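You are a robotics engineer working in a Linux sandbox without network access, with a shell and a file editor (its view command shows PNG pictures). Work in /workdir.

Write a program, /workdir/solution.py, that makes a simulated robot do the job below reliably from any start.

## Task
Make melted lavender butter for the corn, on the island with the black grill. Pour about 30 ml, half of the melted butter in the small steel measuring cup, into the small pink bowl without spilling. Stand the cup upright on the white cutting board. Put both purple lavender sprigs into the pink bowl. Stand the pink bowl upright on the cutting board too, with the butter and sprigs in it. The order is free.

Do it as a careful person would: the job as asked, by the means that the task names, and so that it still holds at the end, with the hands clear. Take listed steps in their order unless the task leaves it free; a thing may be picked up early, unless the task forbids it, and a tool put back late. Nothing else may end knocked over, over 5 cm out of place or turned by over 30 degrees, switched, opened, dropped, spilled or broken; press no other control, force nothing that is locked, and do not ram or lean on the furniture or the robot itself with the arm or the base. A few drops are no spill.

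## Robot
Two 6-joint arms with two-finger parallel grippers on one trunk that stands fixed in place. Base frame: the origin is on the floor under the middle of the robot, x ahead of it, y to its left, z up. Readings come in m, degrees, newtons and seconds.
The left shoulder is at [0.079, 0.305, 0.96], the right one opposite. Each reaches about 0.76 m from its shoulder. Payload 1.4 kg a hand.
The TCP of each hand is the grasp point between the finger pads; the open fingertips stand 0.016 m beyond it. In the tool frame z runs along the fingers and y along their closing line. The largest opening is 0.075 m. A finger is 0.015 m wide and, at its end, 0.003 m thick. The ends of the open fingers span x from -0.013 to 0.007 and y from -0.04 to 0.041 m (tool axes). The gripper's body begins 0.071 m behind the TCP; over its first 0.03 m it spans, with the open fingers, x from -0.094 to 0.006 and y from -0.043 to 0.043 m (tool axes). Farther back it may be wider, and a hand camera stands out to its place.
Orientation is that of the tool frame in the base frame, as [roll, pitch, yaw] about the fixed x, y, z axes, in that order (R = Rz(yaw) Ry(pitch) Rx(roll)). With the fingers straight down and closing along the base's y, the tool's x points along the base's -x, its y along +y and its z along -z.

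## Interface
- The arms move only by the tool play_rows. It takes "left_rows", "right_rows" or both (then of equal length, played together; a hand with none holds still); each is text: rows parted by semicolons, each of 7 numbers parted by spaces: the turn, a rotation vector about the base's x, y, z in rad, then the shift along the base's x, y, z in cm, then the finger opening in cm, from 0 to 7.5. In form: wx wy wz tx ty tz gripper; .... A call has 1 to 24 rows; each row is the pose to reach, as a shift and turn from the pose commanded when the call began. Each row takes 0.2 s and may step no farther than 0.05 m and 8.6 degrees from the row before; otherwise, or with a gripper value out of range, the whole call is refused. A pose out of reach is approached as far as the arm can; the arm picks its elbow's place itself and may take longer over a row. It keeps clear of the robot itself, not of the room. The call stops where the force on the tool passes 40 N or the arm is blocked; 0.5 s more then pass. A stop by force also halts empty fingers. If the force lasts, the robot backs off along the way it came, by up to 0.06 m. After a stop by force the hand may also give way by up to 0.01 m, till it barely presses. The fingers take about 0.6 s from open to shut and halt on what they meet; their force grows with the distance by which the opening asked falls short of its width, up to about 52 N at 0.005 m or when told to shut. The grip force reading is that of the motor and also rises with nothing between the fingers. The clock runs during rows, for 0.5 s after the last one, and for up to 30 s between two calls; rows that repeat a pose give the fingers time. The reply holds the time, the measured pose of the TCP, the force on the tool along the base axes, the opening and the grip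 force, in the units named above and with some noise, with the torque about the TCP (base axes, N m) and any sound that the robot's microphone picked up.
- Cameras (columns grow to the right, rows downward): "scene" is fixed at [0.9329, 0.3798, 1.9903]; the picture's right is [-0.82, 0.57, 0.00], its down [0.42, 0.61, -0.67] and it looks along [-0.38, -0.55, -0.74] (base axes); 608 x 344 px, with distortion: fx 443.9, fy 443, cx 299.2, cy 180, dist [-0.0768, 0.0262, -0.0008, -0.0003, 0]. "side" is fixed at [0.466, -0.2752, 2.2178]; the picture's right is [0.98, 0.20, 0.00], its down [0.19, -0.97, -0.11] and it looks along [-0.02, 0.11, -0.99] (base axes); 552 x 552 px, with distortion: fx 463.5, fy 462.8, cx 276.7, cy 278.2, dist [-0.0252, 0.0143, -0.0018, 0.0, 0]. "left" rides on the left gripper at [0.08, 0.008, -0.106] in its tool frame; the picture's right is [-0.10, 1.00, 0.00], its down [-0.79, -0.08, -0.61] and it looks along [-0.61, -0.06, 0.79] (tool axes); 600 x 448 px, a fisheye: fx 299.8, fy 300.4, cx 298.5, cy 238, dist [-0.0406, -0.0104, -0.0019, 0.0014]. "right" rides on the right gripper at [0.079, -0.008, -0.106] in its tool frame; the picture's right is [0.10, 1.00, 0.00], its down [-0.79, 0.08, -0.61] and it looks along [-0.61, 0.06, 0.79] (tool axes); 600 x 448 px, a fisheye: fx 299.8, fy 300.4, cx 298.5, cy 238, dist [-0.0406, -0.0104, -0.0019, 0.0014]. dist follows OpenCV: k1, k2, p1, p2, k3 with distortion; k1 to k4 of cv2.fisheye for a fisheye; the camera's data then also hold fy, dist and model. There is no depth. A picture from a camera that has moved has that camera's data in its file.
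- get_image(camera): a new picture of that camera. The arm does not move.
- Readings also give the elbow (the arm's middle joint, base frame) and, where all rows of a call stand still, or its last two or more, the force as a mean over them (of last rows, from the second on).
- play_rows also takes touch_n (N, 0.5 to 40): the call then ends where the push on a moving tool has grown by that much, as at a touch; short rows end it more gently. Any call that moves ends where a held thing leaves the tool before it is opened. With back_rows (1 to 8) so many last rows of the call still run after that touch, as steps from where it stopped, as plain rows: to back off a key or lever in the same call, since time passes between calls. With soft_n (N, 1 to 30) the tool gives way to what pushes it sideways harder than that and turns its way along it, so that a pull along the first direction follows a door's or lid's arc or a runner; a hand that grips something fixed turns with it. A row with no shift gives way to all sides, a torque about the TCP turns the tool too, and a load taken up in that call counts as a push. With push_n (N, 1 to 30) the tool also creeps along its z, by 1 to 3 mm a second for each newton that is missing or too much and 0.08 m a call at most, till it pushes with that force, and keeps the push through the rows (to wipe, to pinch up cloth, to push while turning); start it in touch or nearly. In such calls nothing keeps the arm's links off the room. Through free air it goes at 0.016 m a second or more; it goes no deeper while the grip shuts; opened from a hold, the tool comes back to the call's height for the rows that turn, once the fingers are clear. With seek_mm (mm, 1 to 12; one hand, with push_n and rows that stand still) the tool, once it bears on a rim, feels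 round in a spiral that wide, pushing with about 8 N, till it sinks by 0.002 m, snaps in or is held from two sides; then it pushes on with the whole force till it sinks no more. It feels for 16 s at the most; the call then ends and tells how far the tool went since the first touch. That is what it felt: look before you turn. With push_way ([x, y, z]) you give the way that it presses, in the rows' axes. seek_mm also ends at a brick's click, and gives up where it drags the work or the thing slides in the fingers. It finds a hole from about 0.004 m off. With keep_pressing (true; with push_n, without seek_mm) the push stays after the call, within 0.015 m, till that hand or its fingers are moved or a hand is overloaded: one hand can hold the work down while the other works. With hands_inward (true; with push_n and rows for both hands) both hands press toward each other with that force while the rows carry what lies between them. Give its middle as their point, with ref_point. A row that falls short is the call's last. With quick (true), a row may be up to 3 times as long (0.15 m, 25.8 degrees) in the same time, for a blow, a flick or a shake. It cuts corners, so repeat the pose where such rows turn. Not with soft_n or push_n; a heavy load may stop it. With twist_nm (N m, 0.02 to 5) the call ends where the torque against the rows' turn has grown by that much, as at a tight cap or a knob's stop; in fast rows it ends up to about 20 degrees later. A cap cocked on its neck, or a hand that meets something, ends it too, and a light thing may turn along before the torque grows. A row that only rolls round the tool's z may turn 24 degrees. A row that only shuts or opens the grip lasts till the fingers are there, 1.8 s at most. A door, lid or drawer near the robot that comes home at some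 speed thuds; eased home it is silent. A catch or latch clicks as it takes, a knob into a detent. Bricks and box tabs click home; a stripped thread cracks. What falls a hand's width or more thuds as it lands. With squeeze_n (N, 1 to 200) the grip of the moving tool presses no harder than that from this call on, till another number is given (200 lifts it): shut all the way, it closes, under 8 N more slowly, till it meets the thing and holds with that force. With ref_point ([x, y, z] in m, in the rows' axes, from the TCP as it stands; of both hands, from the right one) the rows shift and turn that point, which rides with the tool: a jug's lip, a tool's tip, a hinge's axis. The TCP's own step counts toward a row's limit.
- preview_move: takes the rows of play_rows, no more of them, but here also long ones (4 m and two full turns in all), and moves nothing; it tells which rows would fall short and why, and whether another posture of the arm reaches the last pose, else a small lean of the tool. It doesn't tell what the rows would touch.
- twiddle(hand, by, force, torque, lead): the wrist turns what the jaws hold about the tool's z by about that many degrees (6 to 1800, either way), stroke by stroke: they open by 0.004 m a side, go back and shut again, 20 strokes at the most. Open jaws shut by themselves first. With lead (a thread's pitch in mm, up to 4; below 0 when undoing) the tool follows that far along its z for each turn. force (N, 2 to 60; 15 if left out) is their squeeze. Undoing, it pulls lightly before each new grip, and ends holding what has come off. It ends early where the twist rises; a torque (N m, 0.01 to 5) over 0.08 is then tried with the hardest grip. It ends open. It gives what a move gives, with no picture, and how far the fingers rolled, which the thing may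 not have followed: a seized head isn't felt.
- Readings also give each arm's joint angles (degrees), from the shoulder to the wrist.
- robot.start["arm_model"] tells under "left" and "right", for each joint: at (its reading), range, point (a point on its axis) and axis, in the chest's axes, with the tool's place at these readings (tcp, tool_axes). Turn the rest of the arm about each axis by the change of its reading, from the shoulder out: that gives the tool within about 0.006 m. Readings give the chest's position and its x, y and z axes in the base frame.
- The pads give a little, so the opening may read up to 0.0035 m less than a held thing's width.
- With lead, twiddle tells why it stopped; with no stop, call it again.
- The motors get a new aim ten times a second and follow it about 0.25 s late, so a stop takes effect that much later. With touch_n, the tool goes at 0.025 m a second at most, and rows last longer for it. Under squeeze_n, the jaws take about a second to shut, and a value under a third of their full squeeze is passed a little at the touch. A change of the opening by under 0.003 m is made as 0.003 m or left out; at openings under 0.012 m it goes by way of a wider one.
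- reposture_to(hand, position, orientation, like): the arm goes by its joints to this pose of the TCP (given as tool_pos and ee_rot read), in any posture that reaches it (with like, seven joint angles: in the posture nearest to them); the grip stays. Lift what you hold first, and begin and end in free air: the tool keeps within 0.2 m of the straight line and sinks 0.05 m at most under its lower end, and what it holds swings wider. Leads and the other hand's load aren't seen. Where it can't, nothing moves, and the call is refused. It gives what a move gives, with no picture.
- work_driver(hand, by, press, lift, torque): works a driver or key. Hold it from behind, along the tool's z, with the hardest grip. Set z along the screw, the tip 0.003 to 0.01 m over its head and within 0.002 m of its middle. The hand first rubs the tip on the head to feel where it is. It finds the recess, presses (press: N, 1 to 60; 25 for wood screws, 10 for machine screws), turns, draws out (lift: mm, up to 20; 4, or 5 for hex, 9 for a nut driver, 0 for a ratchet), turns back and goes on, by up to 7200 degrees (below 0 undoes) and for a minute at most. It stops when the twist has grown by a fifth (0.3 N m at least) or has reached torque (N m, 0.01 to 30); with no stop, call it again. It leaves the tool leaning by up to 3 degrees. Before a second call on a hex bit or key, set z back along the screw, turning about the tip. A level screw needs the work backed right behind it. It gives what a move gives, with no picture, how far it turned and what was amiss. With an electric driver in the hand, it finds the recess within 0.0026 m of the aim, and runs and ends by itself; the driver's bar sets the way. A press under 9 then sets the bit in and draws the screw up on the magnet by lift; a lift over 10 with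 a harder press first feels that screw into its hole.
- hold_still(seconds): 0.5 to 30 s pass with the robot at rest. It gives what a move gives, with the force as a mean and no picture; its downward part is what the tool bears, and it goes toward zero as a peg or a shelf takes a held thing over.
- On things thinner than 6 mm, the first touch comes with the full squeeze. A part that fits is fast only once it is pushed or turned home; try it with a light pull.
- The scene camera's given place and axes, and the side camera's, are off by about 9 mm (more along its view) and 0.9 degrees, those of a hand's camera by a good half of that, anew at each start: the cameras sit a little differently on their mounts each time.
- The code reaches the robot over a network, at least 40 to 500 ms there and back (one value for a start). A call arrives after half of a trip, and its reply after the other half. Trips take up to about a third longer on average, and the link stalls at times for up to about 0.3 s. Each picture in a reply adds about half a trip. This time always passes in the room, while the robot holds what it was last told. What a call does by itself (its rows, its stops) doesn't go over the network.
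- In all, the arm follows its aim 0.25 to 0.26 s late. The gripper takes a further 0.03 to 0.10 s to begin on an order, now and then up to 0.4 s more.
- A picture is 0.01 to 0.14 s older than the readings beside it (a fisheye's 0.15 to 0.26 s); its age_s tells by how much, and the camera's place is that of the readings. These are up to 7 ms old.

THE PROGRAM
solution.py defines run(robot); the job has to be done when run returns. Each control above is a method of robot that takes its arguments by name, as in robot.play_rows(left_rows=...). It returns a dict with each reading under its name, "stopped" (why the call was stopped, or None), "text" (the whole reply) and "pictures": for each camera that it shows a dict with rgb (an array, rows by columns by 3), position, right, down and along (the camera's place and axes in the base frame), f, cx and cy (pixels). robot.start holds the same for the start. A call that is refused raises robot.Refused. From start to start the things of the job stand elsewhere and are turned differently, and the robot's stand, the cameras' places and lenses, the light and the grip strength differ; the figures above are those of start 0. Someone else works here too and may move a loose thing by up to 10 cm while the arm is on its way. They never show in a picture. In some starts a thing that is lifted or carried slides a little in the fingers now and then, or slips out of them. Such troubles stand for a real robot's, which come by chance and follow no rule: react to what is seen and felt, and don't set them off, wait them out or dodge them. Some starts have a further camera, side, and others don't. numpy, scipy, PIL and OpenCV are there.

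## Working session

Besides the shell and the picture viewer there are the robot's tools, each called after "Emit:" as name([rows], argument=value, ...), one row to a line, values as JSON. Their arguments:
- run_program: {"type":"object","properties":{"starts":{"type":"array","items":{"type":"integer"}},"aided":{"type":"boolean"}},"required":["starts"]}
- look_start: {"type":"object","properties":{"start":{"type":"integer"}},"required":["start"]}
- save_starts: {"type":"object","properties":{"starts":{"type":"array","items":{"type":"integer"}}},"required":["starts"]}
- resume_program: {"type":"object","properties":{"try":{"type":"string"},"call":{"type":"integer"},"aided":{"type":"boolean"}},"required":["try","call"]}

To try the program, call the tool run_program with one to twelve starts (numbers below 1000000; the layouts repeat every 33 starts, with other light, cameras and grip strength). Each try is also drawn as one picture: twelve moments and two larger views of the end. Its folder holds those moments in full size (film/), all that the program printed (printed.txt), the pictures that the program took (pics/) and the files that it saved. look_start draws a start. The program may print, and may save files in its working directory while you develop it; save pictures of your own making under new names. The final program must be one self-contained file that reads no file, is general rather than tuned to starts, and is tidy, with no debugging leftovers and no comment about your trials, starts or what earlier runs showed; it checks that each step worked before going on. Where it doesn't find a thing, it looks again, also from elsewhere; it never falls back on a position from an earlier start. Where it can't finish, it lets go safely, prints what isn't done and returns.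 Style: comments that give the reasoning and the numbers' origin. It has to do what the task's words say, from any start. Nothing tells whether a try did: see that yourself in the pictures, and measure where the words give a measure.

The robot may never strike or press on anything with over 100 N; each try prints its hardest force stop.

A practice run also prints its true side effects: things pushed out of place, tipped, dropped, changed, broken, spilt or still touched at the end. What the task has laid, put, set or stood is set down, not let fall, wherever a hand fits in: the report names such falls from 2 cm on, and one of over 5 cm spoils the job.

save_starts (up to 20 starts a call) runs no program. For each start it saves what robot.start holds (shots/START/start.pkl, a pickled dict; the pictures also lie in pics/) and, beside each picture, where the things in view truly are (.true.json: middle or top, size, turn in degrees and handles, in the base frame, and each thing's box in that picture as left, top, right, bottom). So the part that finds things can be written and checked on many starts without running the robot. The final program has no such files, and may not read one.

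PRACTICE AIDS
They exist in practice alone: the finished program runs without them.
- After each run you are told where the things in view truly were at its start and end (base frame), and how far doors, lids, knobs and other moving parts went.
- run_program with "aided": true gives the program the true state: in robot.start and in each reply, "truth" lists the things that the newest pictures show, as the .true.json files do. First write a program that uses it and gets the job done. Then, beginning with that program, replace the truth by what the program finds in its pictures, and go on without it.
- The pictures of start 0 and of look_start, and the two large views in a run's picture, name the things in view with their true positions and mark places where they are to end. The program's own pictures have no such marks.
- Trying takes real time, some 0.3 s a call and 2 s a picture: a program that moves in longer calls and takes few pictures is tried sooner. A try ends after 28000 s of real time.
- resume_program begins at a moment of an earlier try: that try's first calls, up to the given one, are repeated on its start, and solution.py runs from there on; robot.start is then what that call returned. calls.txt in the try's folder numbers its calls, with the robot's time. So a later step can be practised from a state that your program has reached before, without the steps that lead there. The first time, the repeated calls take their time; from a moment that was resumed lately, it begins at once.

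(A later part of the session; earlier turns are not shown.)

```bash
cd /workdir; cat src/p3_arm.py src/p5_plans.py
```

```text
# ---------------------------------------------------------------------------------------------
# Moving one arm. Poses and joint angles here are the true ones, as far as they are known:
# the readings plus the joint offsets that the survey finds.
# ---------------------------------------------------------------------------------------------
SAFE = 0.010                # the gap that ways keep: the soft joints trail by up to 7 mm
FREE = (0.040, 7.5)         # the longest step and turn of one row (0.2 s) with nothing to spill
STEADY = (0.018, 4.0)       # ... with a vessel, whose butter should not slosh
CREEP = (0.005, 2.0)        # ... for the last centimetres
OPEN, EMPTY = 0.075, 0.0012
# Degrees by which friction holds each joint behind its aim, in the sense in which it last moved.
FRICTION = np.array([0.22, 0.38, 0.28, 0.28, 0.42, 0.32])


class Load:
    """A held thing: its pose in the tool's frame and the balls that wrap it."""

    def __init__(self, pose, balls):
        self.pose, self.balls = pose, balls


class Arm:
    def __init__(self, robot, name, world):
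        self.robot, self.name, self.world = robot, name, world
        self.side = 1 if name == "right" else -1
        self.offsets = np.zeros(6)
        self.random = np.random.default_rng(0)
        self.note(robot.start)
        self.sense = np.zeros(6)        # in which each joint last moved, from -1 to 1
        self.opening = min(self.width, OPEN)
        self.load = None

    def note(self, reply):
        angles = Rotation.from_euler("xyz", reply[self.name + "_ee_rot"], degrees=True)
        self.read_pose = make_pose(angles.as_matrix(), reply[self.name + "_tool_pos"])
        self.read_q = np.delete(reply[self.name + "_joint angles"], 2)
        self.width = reply[self.name + "_width"]
        self.reply = reply

    @property
    def q(self):
        return self.read_q + self.offsets

    @property
    def pose(self):
        return tool_pose(self.side, self.q)

    def solve(self, poses):
        return joint_angles(self.side, poses)

    # -- what is in reach and clear ----------------------------------------------------------
    def reach_left(self, q):
        """Degrees to the nearest end of a joint's range.

        The elbow's count less, since its last 20 degrees before it is straight gain only 8 mm.
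        """
        read = q - self.offsets
        left = np.minimum(read - LOWEST, HIGHEST - read).min(-1)
        return np.nan_to_num(np.minimum(left, (q[..., 2] - 21) / 3), nan=-90)

    def room(self, q, opening=None, load=None, tips_touch=(), load_touches=()):
        """The least gap (m) between the arm, with its load, and anything else, at each q.

        A degree left in a joint's range counts as 4 mm, about what it moves the tool.
        """
        opening = self.opening if opening is None else opening
        room = np.array(0.004 * self.reach_left(q))
        some = room > 0
        if not some.any():
            return room
        centres, radii = arm_balls(self.side, q[some], opening)
        tips = self.world.distance(centres[:, :TIP_BALLS], tips_touch) - radii[:TIP_BALLS]
        rest = self.world.distance(centres[:, TIP_BALLS:]) - radii[TIP_BALLS:]
        gaps = [room[some], tips.min(1) + 0.004, rest.min(1)]
        # The hand also has to stay off the arm's own column, and well off the other arm.
        for side, radius in ((self.side, 0.09), (-self.side, 0.16)):
            apart = length(centres[:, :-2, :2] - shoulder(side)[:2]) - radii[:-2]
            gaps.append(apart.min(1) - radius)
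        if load is not None:
            held = load.pose if load.pose.ndim == 2 else load.pose[some]
            points = apply(tool_pose(self.side, q[some]) @ held, load.balls[:, :3])
            gaps.append((self.world.distance(points, load_touches) - load.balls[:, 3]).min(1))
        room[some] = np.min(gaps, 0)
        return room

    def find_way(self, start, goal, to_q, spread, weights, load_touches=()):
        """A clear path of joint angles between two states, which to_q turns into joint angles.

        It is straight if that is clear, else the shortest by one or two of some random points.
        """
        def room(states):
            return self.room(to_q(states), load=self.load, load_touches=load_touches)

        ends = room(np.array([start, goal]))
        shares = np.linspace(0, 1, 13)

        def clear(a, b, gap_a, gap_b):
            # Near an end that is itself close to something, that closeness is allowed.
            legs = a[..., None, :] + shares[:, None] * (b - a)[..., None, :]
            needed = np.minimum(gap_a + 0.04 * shares, gap_b + 0.04 * (1 - shares)) - 0.003
            return (room(legs) >= np.minimum(needed, 1.5 * SAFE)).all(-1)

        def confirmed(*points):
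            states = np.concatenate([np.linspace(a, b, 40) for a, b in zip(points, points[1:])])
            return to_q(states) if room(states).min() >= min(ends.min() - 0.004, SAFE) else None

        if clear(start, goal, *ends) and (path := confirmed(start, goal)) is not None:
            return path
        for scale in (1, 1, 2, 2, 3, 4):
            vias = (start + self.random.uniform(-0.1, 1.1, (400, 1)) * (goal - start)
                    + self.random.normal(0, scale, (400, 6)) * spread)
            vias = vias[room(vias) > 1.5 * SAFE]
            first, last = vias[clear(start, vias, ends[0], 1)], vias[clear(vias, goal, 1, ends[1])]
            pairs = [(a, b) for a in first[:60] for b in last[:60]]
            pairs.sort(key=lambda p: length(np.diff([start, *p, goal], axis=0) * weights).sum())
            for a, b in pairs[:150]:
                if clear(a, b, 1, 1) and (path := confirmed(start, a, b, goal)) is not None:
                    return path
        raise Trouble("no clear way for the arm")

    def way_to(self, goal):
        # The weights say how far each joint moves the hand.
        return self.find_way(self.q, goal, lambda q: q, np.array([6, 7, 10, 10, 10, 10]),
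                             np.array([1, 1, 0.8, 0.5, 0.4, 0.25]))

    def way_with_load(self, goal):
        """A way that brings the held thing to a pose, tilted no more than at its two ends."""
        def state(pose):
            """x, y, z, the turn about the upright and the tilt as a rotation vector."""
            axis = np.cross([0, 0, 1], pose[:3, 2])
            tilt = axis / max(length(axis), 1e-9) * np.arccos(np.clip(pose[2, 2], -1, 1))
            yaw = heading(Rotation.from_rotvec(-tilt).apply(pose[:3, 0]))
            return np.r_[pose[:3, 3], yaw, np.degrees(tilt[:2])]

        def to_q(states):
            tilts = np.radians(states[..., 4:]).reshape(-1, 2)
            tilts = Rotation.from_rotvec(np.c_[tilts, np.zeros(len(tilts))]).as_matrix()
            poses = shift(states[..., 0], states[..., 1], states[..., 2]) @ turn("z", states[..., 3])
            poses[..., :3, :3] = tilts.reshape(poses.shape[:-2] + (3, 3)) @ poses[..., :3, :3]
            return self.solve(poses @ inverse(self.load.pose))

        start, end = state(self.pose @ self.load.pose), state(goal)
        # Turn the way round that the wrist's roll allows: it is what mostly makes this turn.
        roll = self.solve(goal @ inverse(self.load.pose))[5] - self.q[5]
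        end[3] = start[3] - self.side * roll + wrap(end[3] - start[3] + self.side * roll)
        return self.find_way(start, end, to_q, np.array([0.025, 0.025, 0.02, 12, 0, 0]),
                             np.array([1, 1, 2, 0.001, 0, 0]))

    # -- moving ------------------------------------------------------------------------------
    def play(self, start, poses, **options):
        """Plays rows that lead from the pose start through these poses."""
        rows = [[*Rotation.from_matrix(pose[:3, :3] @ start[:3, :3].T).as_rotvec(),
                 *100 * (pose[:3, 3] - start[:3, 3]), 100 * self.opening] for pose in poses]
        text = "; ".join(" ".join(f"{value:.4f}" for value in row) for row in rows)
        reply = self.robot.play_rows(**{self.name + "_rows": text}, **options)
        self.note(reply)
        if reply["stopped"]:
            raise Trouble(f"the arm was stopped: {reply['stopped']}")
        self.check_load()

    def check_load(self):
        # Empty fingers read under 0.8 mm; the thinnest hold, on the cup's wall, reads 2 mm.
        if self.load is not None and self.width < EMPTY:
            raise Trouble("the fingers hold nothing")

    def follow(self, path, pace=FREE):
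        """Goes along a path of joint angles that begins at the present ones, easing in and out.

        Rows count from the last command, so whatever lead that has for a load's sag is kept.
        """
        path = np.asarray(path) - self.offsets
        if not np.isfinite(path).all():
            raise Trouble("a way leads out of the arm's reach")
        senses = [self.sense]
        for step in np.diff(path, axis=0):
            senses.append(np.clip(senses[-1] + step / 0.3, -1, 1))
        path, self.sense = path + FRICTION * senses, senses[-1]
        poses = tool_pose(self.side, path)
        steps = np.maximum(length(np.diff(poses[:, :3, 3], axis=0)) / pace[0],
                           angle_between(poses[:-1], poses[1:]) / pace[1])
        done, start = np.r_[0, np.cumsum(steps + 1e-6)], poses[0]
        # A call has 24 rows at the most, and easing takes up to a third of them.
        calls = int(np.ceil(done[-1] / 16))
        for begin in np.arange(calls) * done[-1] / calls:
            count = int(np.ceil(1.45 * done[-1] / calls))
            speeds = np.minimum(np.sin(np.pi * (np.arange(count) + 0.5) / count), 0.6)
            marks = begin + np.cumsum(speeds) / speeds.sum() * done[-1] / calls
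            rows = tool_pose(self.side, np.stack([np.interp(marks, done, q) for q in path.T], -1))
            self.play(start, rows)
            start = rows[-1]
            # To fall short by no more than the joints sag does no harm.
            debug('miss', (self.read_pose - start)[:3, 3], angle_between(self.read_pose, start), [v for k, v in self.reply.items() if "out of reach" in k]) if length((self.read_pose - start)[:3, 3]) > 0.012 or any("out of reach" in key for key in self.reply) else 0
            if (any("out of reach" in key for key in self.reply)
                    and mismatch(self.read_pose, start) > 0.01):
                raise Trouble("a pose was out of the arm's reach")

    def go(self, goal):
        """Goes to the joint angles goal through free air."""
        self.follow(self.way_to(goal))

    def slide(self, goal, within=0.002, tries=4, pace=CREEP):
        """Moves the tool straight to a pose, and goes on while friction or sag leave it short."""
        for _ in range(tries):
            if mismatch(self.pose, goal) < within:
                return
            self.follow(self.solve(blend(self.pose, goal, np.linspace(0, 1, 12))), pace)

    def rise(self, height, pace=STEADY):
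        """Goes straight up, or up and back along the fingers, as far as the arm reaches."""
        up, back = grid(height * np.array([1, 0.75, 0.5, 0.25]), (0, 0.02, 0.04))
        # Empty fingers begin close to what they let go, but a load has to be clear on its way too.
        shares = np.array([1] if self.load is None else [0.5, 0.75, 1])
        ways = shift(z=np.outer(up, shares)) @ self.pose @ shift(z=-np.outer(back, shares))
        room = self.room(self.solve(ways), load=self.load, load_touches=("top",)).min(1)
        goal = ways[np.argmax(np.minimum(room, SAFE) + 0.1 * up - 0.02 * back), -1]
        if self.reach_left(self.solve(goal)) > 1:
            self.slide(goal, 0.008, 2, pace)

    def stay(self, rows, **options):
        self.play(np.eye(4), [np.eye(4)] * rows, **options)

    def press(self, lowest):
        """Sinks with a light push till the tool rests on something, or is below lowest."""
        while (height := self.pose[2, 3]) > lowest:
            # Through free air, four such rows sink by about 18 mm.
            self.stay(4, push_n=3, push_way=[0, 0, -1])
            if height - self.pose[2, 3] < 0.004:
                return True
        return False

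    def grip(self, opening, squeeze=200):
        self.opening = opening
        self.stay(3, squeeze_n=squeeze)

    def wait(self, seconds):
        self.note(self.robot.hold_still(seconds=seconds))
        self.check_load()


# ---------------------------------------------------------------------------------------------
# Choosing grasps. Cup and bowl are both wider than the gripper opens, so each is pinched by its
# wall, with one finger inside, above the butter. The pads then bear the weight's torque by
# pressure, not by friction, and the grasp is free to go round the rim to where the arm reaches.
# A plan's worth is its least room (m), plus a little for what else is wished for.
# ---------------------------------------------------------------------------------------------
STRADDLE = 0.034        # the opening with which the fingers go down on both sides of a wall
SHUT = 0.004            # about what they stand open on it
SPRIG_OPENING = 0.028
SPRIG_HOVER = 0.085     # above the bowl's rim, wherever someone may put the bowl
AMPLE = 0.022           # more room than this makes a plan no better
CARRY = 0.03            # a vessel is lifted by this much before it goes anywhere
TILTS = np.array([25, 48, 60, 70])      # a pour is checked at these tilts of the cup


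class Vessel:
    """pinch: radius, height and outward lean of the wall where the TCP takes it.

    hover: how far above that the fingertips are higher than any rim. droop: degrees by which
    the weight tips it in the grip, which no reading shows. foot: the radius that it stands on.
    """

    def __init__(self, name, rim, balls, pinch, hover, droop, foot):
        self.name, self.rim, self.balls, self.pinch = name, rim, balls, pinch
        self.hover, self.droop, self.foot = hover, droop, foot

    def grasps(self, around, pitch, facing):
        """Poses of the tool that pinch the wall, in the vessel's frame.

        around: where on the rim; pitch: the turn about the closing line, which is free;
        facing: 0 or 180, the side on which the camera is.
        """
        radius, height, lean = self.pinch
        return (turn("z", around) @ shift(radius, 0, height) @ turn("y", lean)
                @ turn("z", facing + 90) @ turn("y", -pitch) @ FINGERS_DOWN)

    def above(self, grasp, height):
        """The pose, in the vessel's frame, from which the fingers come down along the wall."""
        out = grasp[..., :2, 3] / self.pinch[0] * height * np.tan(np.radians(self.pinch[2]))
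        return shift(out[..., 0], out[..., 1], height) @ grasp

    def load(self, grasp):
        """The vessel as it hangs in the fingers."""
        hinge = turn("z", heading(grasp[:2, 3])) @ shift(self.pinch[0], 0, self.pinch[1])
        return Load(inverse(grasp) @ hinge @ turn("y", -self.droop) @ inverse(hinge), self.balls)


CUP = Vessel("cup", CUP_RIM, CUP_BALLS, (0.037, CUP_HEIGHT - 0.009, 0), 0.065, 4, 0.039)
BOWL = Vessel("bowl", BOWL_RIM, BOWL_BALLS, (0.0675, BOWL_HEIGHT - 0.014, 15), 0.055, 3, 0.05)


def grasp_room(arm, vessel, grasps):
    """The room that the arm has on its way down to these grasps and at the lift."""
    poses = [vessel.above(grasps, height) for height in (0, 0.02, vessel.hover)]
    q = arm.solve(arm.world.at[vessel.name] @ np.stack(poses, -3))
    return arm.room(q, STRADDLE, tips_touch=(vessel.name,)).min(-1)


def pouring_pose(bowl, spout, towards, tilt):
    """The cup's pose when it pours over the point spout of its rim, towards a heading.

    The lip stays over the bowl's middle, as low as leaves the foot 15 mm over the bowl's rim.
    """
    over_rim = np.interp(tilt, [0, 25, 45, 60], [0.074, 0.052, 0.034, 0.024])
    return (shift(bowl[0, 3], bowl[1, 3], bowl[2, 3] + BOWL_HEIGHT + over_rim) @ turn("z", towards)
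            @ turn("y", tilt) @ shift(-CUP_INSIDE, 0, -CUP_HEIGHT) @ turn("z", -spout))


def best_pour(eye, load):
    """The worth, spout and heading of the best way to pour with the cup so held."""
    arm, bowl = eye.arm, eye.arm.world.at["bowl"]
    pinch = heading(inverse(load.pose)[:2, 3])
    spout, towards = grid(np.arange(-180, 180, 15), np.arange(-180, 180, 15))
    cups = pouring_pose(bowl, spout[:, None], towards[:, None], TILTS)
    tools = cups @ inverse(load.pose)
    q = arm.solve(tools)
    # The butter must run neither over the fingers nor along the handle.
    some = ((np.abs(wrap(spout - pinch)) >= 95) & (np.abs(spout) >= 75)
            & (arm.reach_left(q).min(1) > 2))
    if not some.any():
        return -1, 0, 0
    spout, towards, cups, tools, q = (a[some] for a in (spout, towards, cups, tools, q))
    room = arm.room(q, SHUT, load, load_touches=("bowl",)).min(1)
    handle = from_wall(apply(cups, CUP_BALLS[-8:, :3]), bowl, BOWL_WALL).min((1, 2)) - 0.007
    # The camera has to see about half of the bowl's rim, and of the pool's edge within it.
    in_sight, pool = eye.sight(SHUT, load), apply(bowl, ring(0.033, 0.011, 24))
    rim_seen = in_sight(tools[:, :3], apply(bowl, ring(BOWL_RADIUS, BOWL_HEIGHT, 24)))
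    cameras = (tools[:, 1:3] @ eye.mount)[..., None, :3, 3]
    pool_seen = in_sight(tools[:, 1:3], pool) & BOWL_RIM.lets_see(pool, cameras, bowl[:3, 3])
    seen = np.minimum(rim_seen.mean(2).min(1), pool_seen.mean(2).min(1))
    worth = (np.minimum(np.minimum(room, handle), AMPLE) - 0.05 * np.maximum(0.65 - seen, 0)
             - 0.00002 * (180 - np.abs(wrap(spout - pinch))))
    best = np.argmax(worth)
    return worth[best], spout[best], towards[best]


def board_places(arm, vessel, load, keep_free=None):
    """Worth and pose of the places on the board at which a vessel so held can be stood.

    keep_free: spots, of which it is to leave at least one to the bowl and the hand on it.
    """
    board = arm.world.board
    across, along, yaw = grid(np.arange(-0.12, 0.121, 0.015), np.arange(-0.21, 0.211, 0.03),
                              np.arange(-180, 180, 15))
    places = board_pose(board) @ shift(across, along) @ turn("z", yaw)
    # Not just the foot is to be on the board, but most of the cup's handle too.
    middle = (vessel.balls[:, :3].min(0) + vessel.balls[:, :3].max(0)) / 2
    inside = np.minimum(inside_board(places[:, :3, 3], board) - vessel.foot,
                        inside_board(apply(places, [middle])[:, 0], board) - 0.022)
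    tools = (places @ inverse(load.pose))[:, None]
    q = arm.solve(shift(z=np.array([0, CARRY])) @ tools)
    some = (inside > 0.012) & (arm.reach_left(q).min(1) > 2)
    places, inside, q = places[some], inside[some], q[some]
    room = np.minimum(arm.room(q, SHUT, load, load_touches=("top",)).min(1),
                      arm.room(q[:, 0], STRADDLE))
    worth = np.minimum(room, AMPLE) - 0.4 * np.maximum(0.04 - inside, 0)
    if keep_free is not None and len(keep_free):
        ends = apply(places, [(0, 0, 0), (HANDLE_END - CUP_OUTSIDE, 0, 0)])[..., None, :2]
        worth -= 0.15 * np.maximum(0.19 - length(ends - keep_free).min(1).max(1), 0)
    return worth, places


def best_grasp(arm, vessel, worth_of, dislike):
    """The grasp on a vessel that leaves most room, both at the grasp and in what follows.

    worth_of(load, needed) rates what follows, and may give up once that is less than needed.
    """
    around, pitch, facing = grid(np.arange(-180, 180, 15), np.arange(0, 51, 10), (0, 180))
    grasps = vessel.grasps(around, pitch, facing)
    room = np.minimum(grasp_room(arm, vessel, grasps), AMPLE)
    # A little chance in the choice keeps a second try from being just like the first.
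    bonus = arm.random.uniform(0, 0.001, len(room)) - dislike(around)
    pose, best = arm.world.at.pop(vessel.name), (-1, None)
    for k in np.argsort(-room - bonus):
        if room[k] < 0.003 or room[k] + bonus[k] < best[0] + 0.003:
            break
        worth = min(room[k], worth_of(vessel.load(grasps[k]), best[0] - bonus[k])) + bonus[k]
        best = max(best, (worth, grasps[k]), key=lambda plan: plan[0])
    arm.world.at[vessel.name] = pose
    if best[0] < -0.02:
        raise Trouble(f"no grasp on the {vessel.name} will do")
    return best[1]


def sprig_grasps(along, skew, pitch, lean, facing):
    """Poses of the tool, in a sprig's frame, whose lowest corner is level with its underside."""
    poses = turn("x", lean) @ turn("z", facing) @ turn("y", -pitch) @ FINGERS_DOWN
    corners = apply(poses, [(-0.008, 0, FINGERTIP), (0.007, 0, FINGERTIP)])
    lowest = np.take_along_axis(corners, corners[..., 2].argmin(-1)[..., None, None], -2)[..., 0, :]
    tip = np.where(np.abs(pitch)[..., None] < 8, corners.mean(-2), lowest)
    return (shift(along) @ turn("z", skew)
            @ shift(-tip[..., 0], -tip[..., 1], -0.004 - lowest[..., 2]) @ poses)


def over_sprig(arm, tools, share=1.0):
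    """Poses on the way up from a sprig; far out it leans back, since the arm reaches less high."""
    out = tools[..., :2, 3] - shoulder(arm.side)[:2]
    back = out * (np.clip(length(out) - 0.45, 0, 0.04) / length(out))[..., None]
    return shift(-share * back[..., 0], -share * back[..., 1], share * SPRIG_HOVER) @ tools


def sprig_room(eye, sprig, grasps, opening):
    """The room on the way down to a sprig, and how much of the sprig is in sight from above."""
    arm = eye.arm
    tools = np.stack([over_sprig(arm, sprig @ grasps, share) for share in (0, 0.35, 1)], -3)
    room = arm.room(arm.solve(tools), opening, tips_touch=("top",)).min(-1)
    seen = eye.sight(opening)(tools[..., 2, :, :], apply(sprig, SPRIG_BALLS[1:, :3]))
    return room, seen.mean(-1)


def held_sprig(grasp):
    """A sprig as it lies in the fingers, which turn it square to themselves as they shut."""
    along = apply(grasp, [(0, 0, FINGERTIP)])[0, 0]
    skew = wrap(2 * heading(grasp[:2, 1]) - 180) / 2
    return Load(inverse(grasp) @ shift(along) @ turn("z", skew) @ shift(-along), SPRIG_BALLS)


def best_sprig_grasp(eye, sprig, others):
    """Worth and pose of the best grasp on a sprig, with no pull; or None.

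    The hand may pitch along the sprig, but hardly lean across it: with one fingertip on the
    worktop, the other would then pass over a stem that is only 6 mm high.
    """
    choices = grid((-0.012, 0, 0.012, 0.024), np.arange(-30, 31, 15), np.arange(-40, 41, 10),
                   (-8, -4, 0, 4, 8), (0, 180))
    # At a steep pitch the fingers' slanting edges lie low, and must not cross the sprig.
    along, skew, pitch, lean, facing = (a[(choices[1] == 0) | (choices[2] <= 20)] for a in choices)
    grasps = sprig_grasps(along, skew, pitch, lean, facing)
    room, seen = sprig_room(eye, sprig, grasps, SPRIG_OPENING)
    tips = apply(sprig @ grasps, fingertips(SPRIG_OPENING))
    room = np.minimum(room, from_sprigs(tips, others).min(1))
    worth = (np.minimum(room, 0.012) + 0.008 * seen - 0.0005 * np.abs(lean) - 0.1 * np.abs(along)
             - 0.0002 * np.abs(skew) - 0.00005 * np.abs(pitch - 10)
             + eye.arm.random.uniform(0, 0.001, len(room)))
    for k in [k for k in np.argsort(-worth) if room[k] > 0.005][:20]:
        if best_release(eye.arm, held_sprig(grasps[k]).pose, [], sprig @ grasps[k])[0] > 0.006:
            return worth[k], grasps[k], None
    return None


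def best_rake(eye, sprig, others):
    """Worth, pose and pull with which the shut fingers bring a sprig into the open; or None.

    Caught in its middle it comes along; caught nearer to one end it also swings round.
    """
    world, plans = eye.arm.world, []
    pitch, lean, facing = grid(np.arange(-40, 41, 10), np.arange(-40, 41, 5), (0, 180))
    for along, towards in zip(*grid((0, -0.03, 0.03), (65, 90, 115, -65, -90, -115))):
        pull = np.r_[direction(towards), 0] * (0.04 if along else 0.07)
        # Friction resists its turning as if it all lay 33 mm from the middle.
        swing = np.degrees(along * pull[1] / (along**2 + 0.033**2))
        after = sprig @ shift(*pull) @ shift(along) @ turn("z", swing) @ shift(-along)
        grasps = shift(y=-0.015 * np.sign(towards)) @ sprig_grasps(along, 0, pitch, lean, facing)
        ends = apply(sprig, [(along, -0.015 * np.sign(towards), 0), pull + [along, 0, 0]])
        if (min(ends[:, 0].min() - 0.012, after[0, 3] - 0.028) < world.edge
                or world.distance(apply(after, SPRIG_BALLS[:, :3]), ("top",)).min() < 0.01):
            continue
        room, seen = sprig_room(eye, sprig, grasps, 0)
        room = np.minimum(room, sprig_room(eye, sprig @ shift(*pull), grasps, 0)[0])
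        worth = (np.minimum(room, 0.012) + 0.006 * seen - 0.0002 * np.abs(lean)
                 - 0.0001 * np.abs(pitch) + eye.arm.random.uniform(0, 0.001, len(room)))
        best = np.argmax(worth - (room < 0.003))
        if room[best] >= 0.003 and (then := best_sprig_grasp(eye, after, [])) is not None:
            # It should not shove the other sprig, which may lie close to the edge.
            swept = apply(blend(sprig, after, np.linspace(0, 1, 8)), SPRIG_BALLS[:, :3])
            plans.append((worth[best] + then[0] + min(from_sprigs(swept, others).min(), 0.012)
                          - 0.0001 * abs(abs(towards) - 90) - 0.1 * abs(along), grasps[best], pull))
    return max(plans, key=lambda plan: plan[0], default=None)


def clear_of_bowl(arm, tool):
    """The pose near that of the tool in which the held sprig lies clear of the bowl's belly."""
    far, towards = grid(np.arange(0, 0.101, 0.01), np.arange(-180, 180, 15))
    pulls = far[:, None] * direction(towards)
    tools = shift(pulls[:, 0], pulls[:, 1], np.minimum(far, 0.004)) @ tool
    points = apply(tools @ arm.load.pose, SPRIG_BALLS[:, :3])
    clear = length(points[..., :2] - arm.world.at["bowl"][:2, 3]).min(1) - BOWL_RADIUS
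    room = np.minimum(arm.room(arm.solve(tools), None, arm.load, ("top",), ("top",)),
                      points[:, len(SPRIG_BALLS) // 2, 0] - arm.world.edge - 0.01)
    return tools[np.argmax(np.minimum(clear, 0.015) + 2 * np.minimum(room, 0.003) - 0.05 * far)]


def best_release(arm, held, others, start):
    """Room and pose of the tool that lay a sprig so held across the bowl, beside the others.

    Other things being equal, it turns little from the pose start.
    """
    bowl = arm.world.at["bowl"]
    yaw, slant, roll = grid(np.arange(-180, 180, 15), np.arange(-30, 31, 15), np.arange(-40, 41, 10))
    # The bowl is half a ball, in which a sprig comes to rest 34 mm from the middle of the rim.
    tools = (bowl @ shift(z=BOWL_HEIGHT) @ turn("z", yaw) @ turn("y", slant)
             @ shift(z=-0.027 + 0.005 * len(others)) @ turn("x", roll) @ inverse(held))
    q = arm.solve(shift(z=np.array([0, 0.02, 0.04])) @ tools[:, None])
    room = np.minimum(arm.room(q, 0.016).min(1), 0.018)
    # Head to tail, the sprigs can be told apart, and leave most of the rim free for the fingers.
    worth = room - sum(0.00003 * np.abs(wrap(yaw - other + 180)) for other in others)
    best = np.argmax(worth - 0.00003 * np.abs(roll) - 0.00015 * np.abs(slant)
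                     - 0.00002 * angle_between(tools, start))
    return room[best], tools[best]
```

```bash
cd /workdir; sed -n 1,420p src/p6_job.py
```

```text
# ---------------------------------------------------------------------------------------------
# Keeping track of where things are.
# ---------------------------------------------------------------------------------------------
MOVED = 0.012       # looks from different postures agree to about 4 mm; more than this is a move


def first_glance(robot, world):
    """Rough places (to 3 cm) from the fixed cameras, which say where the hand has to look."""
    pictures = robot.start["pictures"]
    for _ in range(3):
        views, bowl = [], None
        for name in ("side", "scene"):
            if name in pictures:
                view = View(pictures[name])
                if (found := bowl_from_afar(view)) is not None:
                    views.append(view)
                    bowl = found
        if views:
            # The island lies across the robot's front, and the grill stands square on it.
            near, far = (0.7, bowl[1], 0), (0.3, 0.5)
            world.board = find_board(views, near, far, np.arange(-90, 90, 5), 0.01)
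            world.grill = find_grill(views, near, far, np.arange(-30, 31, 10), 0.01, (0.02, 0.11))
        if world.board is not None and world.grill is not None:
            world.at["bowl"] = shift(*bowl[:2], TOP)
            for view in views:
                if (cup := CUP_RIM.search(view, np.r_[bowl[:2], TOP], 0.5, 0)) is not None:
                    world.at["cup"] = shift(*cup)
            return
        pictures = {name: robot.get_image(camera=name)["pictures"][name]
                    for name in ("side", "scene") if name in pictures}
    raise Trouble("the fixed cameras do not show bowl, board and grill")


def bowl_from_afar(view):
    # The island may end anywhere, so its colour is taken piece by piece, and then by the bowl.
    for y in (0, -0.45, 0.45):
        balance([view], cells((0.6, y), 0.25, 0.01, TOP))
        if (bowl := BOWL_RIM.search(view, np.array([0.55, y, TOP]), 0.4, 0)) is not None:
            balance([view], cells(bowl, (0.12, 0.35), 0.01, TOP))
            if BOWL_RIM.find(view, bowl, 0.05, 0.02, 0.3) is not None:
                return bowl
    return None


def surround(place, radius, height):
    """Points round a place, at a height above the worktop, for a view to take in."""
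    return ring(radius, 0, 8) + [*place[:2], TOP + height]


class Scout:
    """Looks for things with the hand's camera and keeps the world up to date."""

    def __init__(self, eye):
        self.eye, self.arm, self.world = eye, eye.arm, eye.arm.world
        self.cup_sightings = []     # views of the cup as it stands now, and its foot in each
        self.handle_known = False

    def tour(self, wanted, distances, count=1, anew=False):
        """Views of some points from so many postures: the nearest one first, unless anew."""
        candidates = self.eye.viewpoints(wanted, distances)
        if anew:
            candidates = candidates[:4]
        views = []
        for q in spread_out(candidates, self.arm.q, min(count, len(candidates))):
            self.arm.go(q)
            views.append(self.eye.look())
        return views

    def survey(self):
        """Calibrates the camera on the arm, and then finds everything precisely."""
        world = self.world
        for radius in (0.2, 0.25, 0.3):
            if "cup" in world.at:
                break
            bowl = world.at["bowl"][:3, 3]
            for view in self.tour(surround(bowl, radius, 0), (0.3, 0.55), 2):
                if (cup := CUP_RIM.find(view, bowl, 0.5, 0.03, 0.25)) is not None:
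                    world.at["cup"] = shift(*cup[:2], TOP)
        if "cup" not in world.at:
            raise Trouble("the cup was not found")
        for _ in range(4):
            views = self.tour(np.r_[surround(world.at["bowl"][:2, 3], 0.09, BOWL_HEIGHT),
                                    surround(world.at["cup"][:2, 3], 0.06, CUP_HEIGHT)],
                              (0.22, 0.42), 7)
            if len(views) > 3 and self.calibrate(views):
                break
        else:
            raise Trouble("the hand's views do not agree with each other")
        # The arm will work all along the board's near side: see what stands at its two ends.
        corners = apply(board_pose(world.board), np.c_[
            np.transpose(grid((-1, 1), (-1, 1))) * BOARD_HALF, np.zeros(4)])
        for _ in range(3):
            for corner in corners[np.argsort(corners[:, 0])[:2]]:
                views += self.tour(np.r_[surround(corner, 0.13, 0), surround(corner, 0.1, 0.12)],
                                   (0.3, 0.55), 2)
            self.find_fixtures(views)
            if len(world.posts) == 2:
                break
        world.unsure = False
        for view in views:
            self.spot(CUP, view, passing=True)
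            self.spot(BOWL, view, passing=True)
        self.note_sprigs(self.loose_sprigs(views, world.at["bowl"][:3, 3], 0.35))

    def calibrate(self, views):
        """Tells whether the views could be made to agree; they can't if a thing was moved."""
        eye, world = self.eye, self.world
        middle = (world.at["bowl"] + world.at["cup"])[:2, 3] / 2
        eye.white = balance(views, cells(middle, (0.14, 0.25), 0.01, TOP))
        expected = views[0].project(apply(inverse(eye.mount), fingertips(OPEN)))
        tips, board = find_fingertips(views, expected), None
        # At first the camera is up to 6 degrees and 3 cm off, so the rims are looked for loosely.
        for slack, needed in ((0.032, 0.15), (0.008, 0.35)):
            sightings = [(view, vessel.rim, foot) for vessel in (BOWL, CUP) for view in views
                         if (foot := vessel.rim.find(view, world.at[vessel.name][:3, 3], 0.15,
                                                     slack, needed)) is not None]
            sightings = [(view, rim, apply(inverse(view.pose), [foot + [0, 0, rim.height]])[0])
                         for view, rim, foot in sightings]
            if len(sightings) < len(views):
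                return False
            if slack < 0.01:
                board = find_board(views, world.board, 0.1, np.arange(-7, 8), 0.004)
            agree = eye.calibrate(views, tips, sightings, board) < 1
        for vessel in (BOWL, CUP):
            places = [on_level(view, apply(view.pose, [middle])[0], TOP + rim.height)[:2]
                      for view, rim, middle in sightings if rim is vessel.rim]
            if len(places) < 3:
                agree = False
            elif np.percentile(length(places - np.median(places, 0)), 85) < MOVED:
                world.at[vessel.name] = shift(*np.median(places, 0), TOP)
            else:
                world.at[vessel.name], agree = shift(*places[-1], TOP), False
        debug('calib', agree, self.arm.offsets, eye.seat, tips is not None, len(sightings))
        return agree

    def find_fixtures(self, views):
        world = self.world
        self.find_board_again(views)
        world.edge = find_edge(views, world.at["bowl"][:2, 3])
        grill = find_grill(views, world.grill, 0.13, np.arange(-14, 15, 2), 0.004, (0,))
        world.grill = world.grill if grill is None else grill
        # The grill hides things behind it, and corn is as yellow as the mug.
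        points = cells(world.board, 0.45, 0.008, TOP)
        points = points[inside_grill(points, world.grill) < -0.1]
        world.posts = [post for look in (JAR, MUG)
                       if (post := find_post(views, points, look)) is not None]

    def find_board_again(self, views):
        world = self.world
        board = find_board(views, world.board, 0.12, np.arange(-8, 9), 0.004)
        world.board = world.board if board is None else board

    def spot(self, vessel, view, within=0.13, passing=False):
        """Notes where a view shows a vessel; gives the place of its foot as measured, or None.

        A view in passing is not chosen for measuring, and only counts if it shows a clear move.
        """
        world, rim = self.world, vessel.rim
        if vessel.name not in world.at:
            return None
        last, top = world.at[vessel.name], np.array([0, 0, rim.height])
        # A cup in the hand hides much of the bowl's rim.
        needed = 0.35 if self.arm.load is None else 0.25
        foot = rim.find(view, last[:3, 3], within, 0.004, needed)
        if foot is None and not passing:
            foot = rim.find(view, last[:3, 3], within, 0.012, needed)
        if foot is None:
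            return None
        # What it stands on tells the rim's height to 4 mm, as the arm sags; its size in the
        # picture, which is good to 0.6 pixels, tells that better from close by.
        ray = view.pose[:3, 3] - foot - top
        steep, spread = ray[2] / length(ray), 0.6 * length(ray)**2 / (rim.radius * view.focal[0])
        level = np.average([foot[2], world.footing(foot)], weights=[0.004**2, (spread * steep)**2])
        place, yaw = on_level(view, foot + top, level + rim.height) - top, heading(last[:2, 0])
        # The flatter the view, the less well it tells the place.
        moved = length((place - last[:3, 3])[:2]) * max(steep, 0.1) > MOVED
        if vessel is CUP:
            if moved:
                self.cup_sightings, self.handle_known = [], False
            self.cup_sightings.append((view, foot))
            handle, clear = find_handle(self.cup_sightings)
            # After a dozen views, more of them would not make it any clearer.
            if clear or len(self.cup_sightings) > 12:
                yaw, self.handle_known = handle, True
        place = place if moved or not passing else last[:3, 3]
        world.at[vessel.name] = shift(*place) @ turn("z", yaw)
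        return foot

    def search(self, where, radius, height):
        """Views of where a thing is thought to be: from close by, then wider and from elsewhere."""
        yield from self.tour(surround(where()[:2, 3], radius + 0.02, height), (0.18, 0.3))
        for more in (0.02, 0.08, 0.12, 0.12, 0.18, 0.18):
            yield from self.tour(surround(where()[:2, 3], radius + more, height),
                                 (0.2 + more, 0.32 + 1.3 * more), anew=True)

    def locate(self, vessel):
        """Looks till it has seen the vessel, and knows which way the cup's handle points."""
        for view in self.search(lambda: self.world.at[vessel.name], 0.09, vessel.rim.height):
            self.spot(BOWL if vessel is CUP else CUP, view, passing=True)
            if self.spot(vessel, view, 0.2) is not None and (vessel is BOWL or self.handle_known):
                return
        raise Trouble(f"the {vessel.name} was not found")

    def loose_sprigs(self, views, near, within):
        """Rating and pose of the sprigs that lie outside the bowl, the clearest first."""
        world, found = self.world, []
        for view in views:
            for rating, pose in find_sprigs(view, near, within):
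                middle, camera = pose[:3, 3], view.pose[:3, 3]
                # The glossy grill mirrors them.
                if (inside_grill(middle, world.grill) < 0
                        and not BOWL_RIM.lets_see(middle, camera, world.at["bowl"][:3, 3])):
                    pose[:3, 3] = on_level(view, middle, world.footing(middle) + 0.004)
                    found.append((rating, pose))
        return distinct(found)

    def note_sprigs(self, found):
        self.world.sprigs = [pose for _, pose in found[:2]]

    def spot_sprigs(self, view, within):
        """Notes where a view shows the loose sprigs; tells whether the first was among them."""
        sprigs, marks = self.world.sprigs, SPRIG_BALLS[:, :3]
        found = [pose for _, pose in self.loose_sprigs([view], sprigs[0][:3, 3], within)]
        pairs = sorted((length(apply(new, marks) - apply(old, marks)).mean(), i, j)
                       for i, old in enumerate(sprigs) for j, new in enumerate(found))
        matched = {}
        for _, i, j in pairs:
            if i not in matched and j not in matched.values():
                matched[i], sprigs[i] = j, found[j]
        if len(sprigs) + len(self.world.laid) < 2:
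            sprigs += [new for j, new in enumerate(found) if j not in matched.values()][:1]
        return 0 in matched

    def sweep(self, count, needed=0.0):
        """Looks everywhere till it has seen so many loose sprigs; tells whether it has."""
        world, found = self.world, []
        # The arm works in a strip along the island's edge, so that is where sprigs can lie.
        for x, y in zip(*grid((0.1, 0.28), (0.25, 0.05, -0.15))):
            place = np.array([world.edge + x, world.board[1] + y])
            views = self.tour(surround(place, 0.12, 0), (0.25, 0.42), 2)
            found = distinct(found + [sprig for sprig in self.loose_sprigs(views, place, 0.3)
                                      if sprig[0] > needed])
            if len(found) >= count:
                break
        self.note_sprigs(found)
        return len(found) >= count

    def locate_sprig(self):
        """Looks for the first loose sprig, and failing that for any; tells whether it saw one."""
        if self.world.sprigs:
            for view in self.search(lambda: self.world.sprigs[0], 0.06, 0):
                self.spot(BOWL, view, passing=True)
                if self.spot_sprigs(view, 0.2):
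                    return True
        return self.sweep(1)

    def into_bowl(self, count):
        """Up to so many views down into the bowl, with the place of its foot in each."""
        bowl = self.world.at["bowl"][:3, 3]
        candidates = self.eye.viewpoints(surround(bowl, 0.09, BOWL_HEIGHT), (0.14, 0.26))
        cameras = (tool_pose(self.arm.side, candidates) @ self.eye.mount)[:, None, :3, 3]
        floor = BOWL_RIM.lets_see(bowl + ring(0.04, 0.01, 12), cameras, bowl).mean(1)
        candidates = candidates[floor >= min(floor.max(initial=0), 0.9)]
        for q in spread_out(candidates, self.arm.q, min(count, len(candidates))):
            self.arm.go(q)
            view = self.eye.look()
            if (foot := self.spot(BOWL, view)) is not None:
                yield view, foot


# ---------------------------------------------------------------------------------------------
# Measuring the pour.
# ---------------------------------------------------------------------------------------------
WANTED = 30.0           # ml
TRICKLE = 1.0           # ml that still run out after the last look, while the cup tips back
# Tilt of the cup, and the ml that have run out by then: from its shape and the 60 ml in it.
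OUTFLOW = np.array([(46.7, 0), (50, 8.2), (54, 17), (58, 24.7), (62, 31.4), (66, 37.3),
                    (70, 42.5), (80, 52.8), (93, 60)])


def butter_in_bowl(view, foot):
    """The ml in the bowl; None if the view does not tell."""
    radius = pool_radius(view, foot)
    return None if radius is None else np.interp(radius, POOL[:, 0], POOL[:, 2])


class Gauge:
    """Tells how much has been poured, from both the cup's tilt and the pool's size.

    The tilt alone is off by some degrees, since the fill and the cup's seat in the fingers
    differ; the pool alone is off by some ml. So each look narrows down the tilt's error.
    """

    def __init__(self, before):
        self.before, self.errors = before, np.arange(-20, 20.1, 0.25)
        self.belief = self.likelihood(self.errors / 3)

    @staticmethod
    def likelihood(misses):
        """Student's t, which allows for a wrong reading now and then."""
        return (1 + misses**2 / 4)**-2.5

    def amounts(self, tilt):
        return np.maximum(np.interp(tilt + self.errors, *OUTFLOW.T), self.before)

    def note(self, tilt, pool):
        # Since the last look the cup may have crept in the fingers, or even slid.
        self.belief = gaussian_filter1d(self.belief, 1) + 0.002 * self.belief.mean()
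        spread = 1 + 0.05 * self.amounts(tilt)
        self.belief *= self.likelihood((self.amounts(tilt) - pool) / spread) / spread

    def poured(self, tilt):
        return np.average(self.amounts(tilt), weights=self.belief)

    def next_tilt(self, tilt):
        """Up to 2.5 degrees on, which let out some 5 ml."""
        tilts = tilt + np.linspace(0.6, 2.5, 20)
        return np.interp(WANTED - TRICKLE, [self.poured(more) for more in tilts], tilts)


# ---------------------------------------------------------------------------------------------
# The job.
# ---------------------------------------------------------------------------------------------
TRIES = 5


class Job:
    def __init__(self, robot):
        self.robot, self.world = robot, World()
        self.troubles = (Trouble, robot.Refused)
        self.poured = 0.0
        self.held = None    # the vessel in the hand, and where it stood
        self.pinch = None   # the pose from which the tool lifted the last sprig
        self.lost = set()   # vessels that are not where they were thought to be

    def prepare(self):
        robot, world = self.robot, self.world
        first_glance(robot, world)
        names = ("left", "right") if world.board[1] > 0 else ("right", "left")
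        self.arm, idle = (Arm(robot, name, world) for name in names)
        # The robot keeps its hands a quarter of a metre apart, so a near idle arm swings aside.
        if length(idle.pose[:2, 3] - world.at["bowl"][:2, 3]) < 0.55:
            idle.follow(np.linspace(idle.q, np.r_[-85, idle.q[1:]], 20))
        self.eye = Eye(robot, self.arm)
        self.scout = Scout(self.eye)
        self.scout.survey()
        debug('world', world.board, world.grill, world.posts, {k: (v[:3, 3], heading(v[:2, 0])) for k, v in world.at.items()}, [(v[:3, 3], heading(v[:2, 0])) for v in world.sprigs])

    def on_board(self, vessel):
        pose = self.world.at.get(vessel.name)
        return pose is not None and inside_board(pose[:3, 3], self.world.board) > vessel.foot

    def left_to_do(self):
        """The steps that are not done yet, with their names, in the order that suits them."""
        ready = not self.world.unsure
        steps = ((self.pour, "pour the butter", self.poured > 0.8 * WANTED),
                 (self.move_cup, "stand the cup on the board", ready and self.on_board(CUP)),
                 (self.move_sprig, "put the sprigs into the bowl", len(self.world.laid) > 1),
                 (self.move_bowl, "stand the bowl on the board", ready and self.on_board(BOWL)))
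        return {step: name for step, name, done in steps if not done}

    def work(self):
        failures, inspected = Counter(), False
        for _ in range(6 * TRIES):
            names = self.left_to_do()
            steps = [step for step in names if failures[step] < TRIES]
            if inspected and not steps:
                return
            # The pour comes first, since sprigs would hide the pool. Any other step that failed
            # twice waits for the rest, which may clear its way.
            step = min(steps, key=lambda s: failures[s] // 2 * (s != self.pour),
                       default=self.inspect)
            inspected = not steps
            debug('STEP', step.__name__)
            try:
                step()
            except self.troubles as trouble:
                print(f"Could not {names.get(step, 'check the result')} yet: {trouble}.")
                debug('TROUBLE', trouble)
                failures[step] += 1
                self.recover()

    # -- vessels -----------------------------------------------------------------------------
    def stays(self, vessel, pose):
        now = self.world.at[vessel.name]
        return length((now - pose)[:2, 3]) < MOVED and angle_between(now, pose) < 15

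    def approach(self, vessel, grasp, trust):
        """Brings the tool to a high and then a low pose over a grasp, and looks at each.

        Tells whether the vessel stayed in its place. With trust, the low look need not show it:
        the other vessel may hide it.
        """
        arm, world, scout = self.arm, self.world, self.scout
        # The fingertips are just over the rim at 35 mm above the grasp.
        high, low = vessel.above(grasp, vessel.hover), vessel.above(grasp, 0.035)
        planned = world.at[vessel.name]
        arm.go(arm.solve(planned @ high))
        view = self.eye.look()
        scout.spot(BOWL if vessel is CUP else CUP, view, passing=True)
        if scout.spot(vessel, view) is None:
            debug('not seen from hover')
            scout.locate(vessel)
            arm.go(arm.solve(planned @ high))
        debug('hover', vessel.name, (world.at[vessel.name] - planned)[:3, 3], angle_between(world.at[vessel.name], planned))
        if not self.stays(vessel, planned):
            return False
        planned = world.at[vessel.name]
        arm.slide(planned @ low, 0.003, 3, STEADY)
        view = self.eye.look()
        seen = (scout.spot(vessel, view, passing=True) is not None
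                or vessel.rim.is_at(view, planned[:3, 3]))
        debug('low look', vessel.name, seen, (world.at[vessel.name] - planned)[:3, 3], angle_between(world.at[vessel.name], planned))
        if (seen or trust) and self.stays(vessel, planned):
            return True
        arm.rise(0.03)
        return False
```

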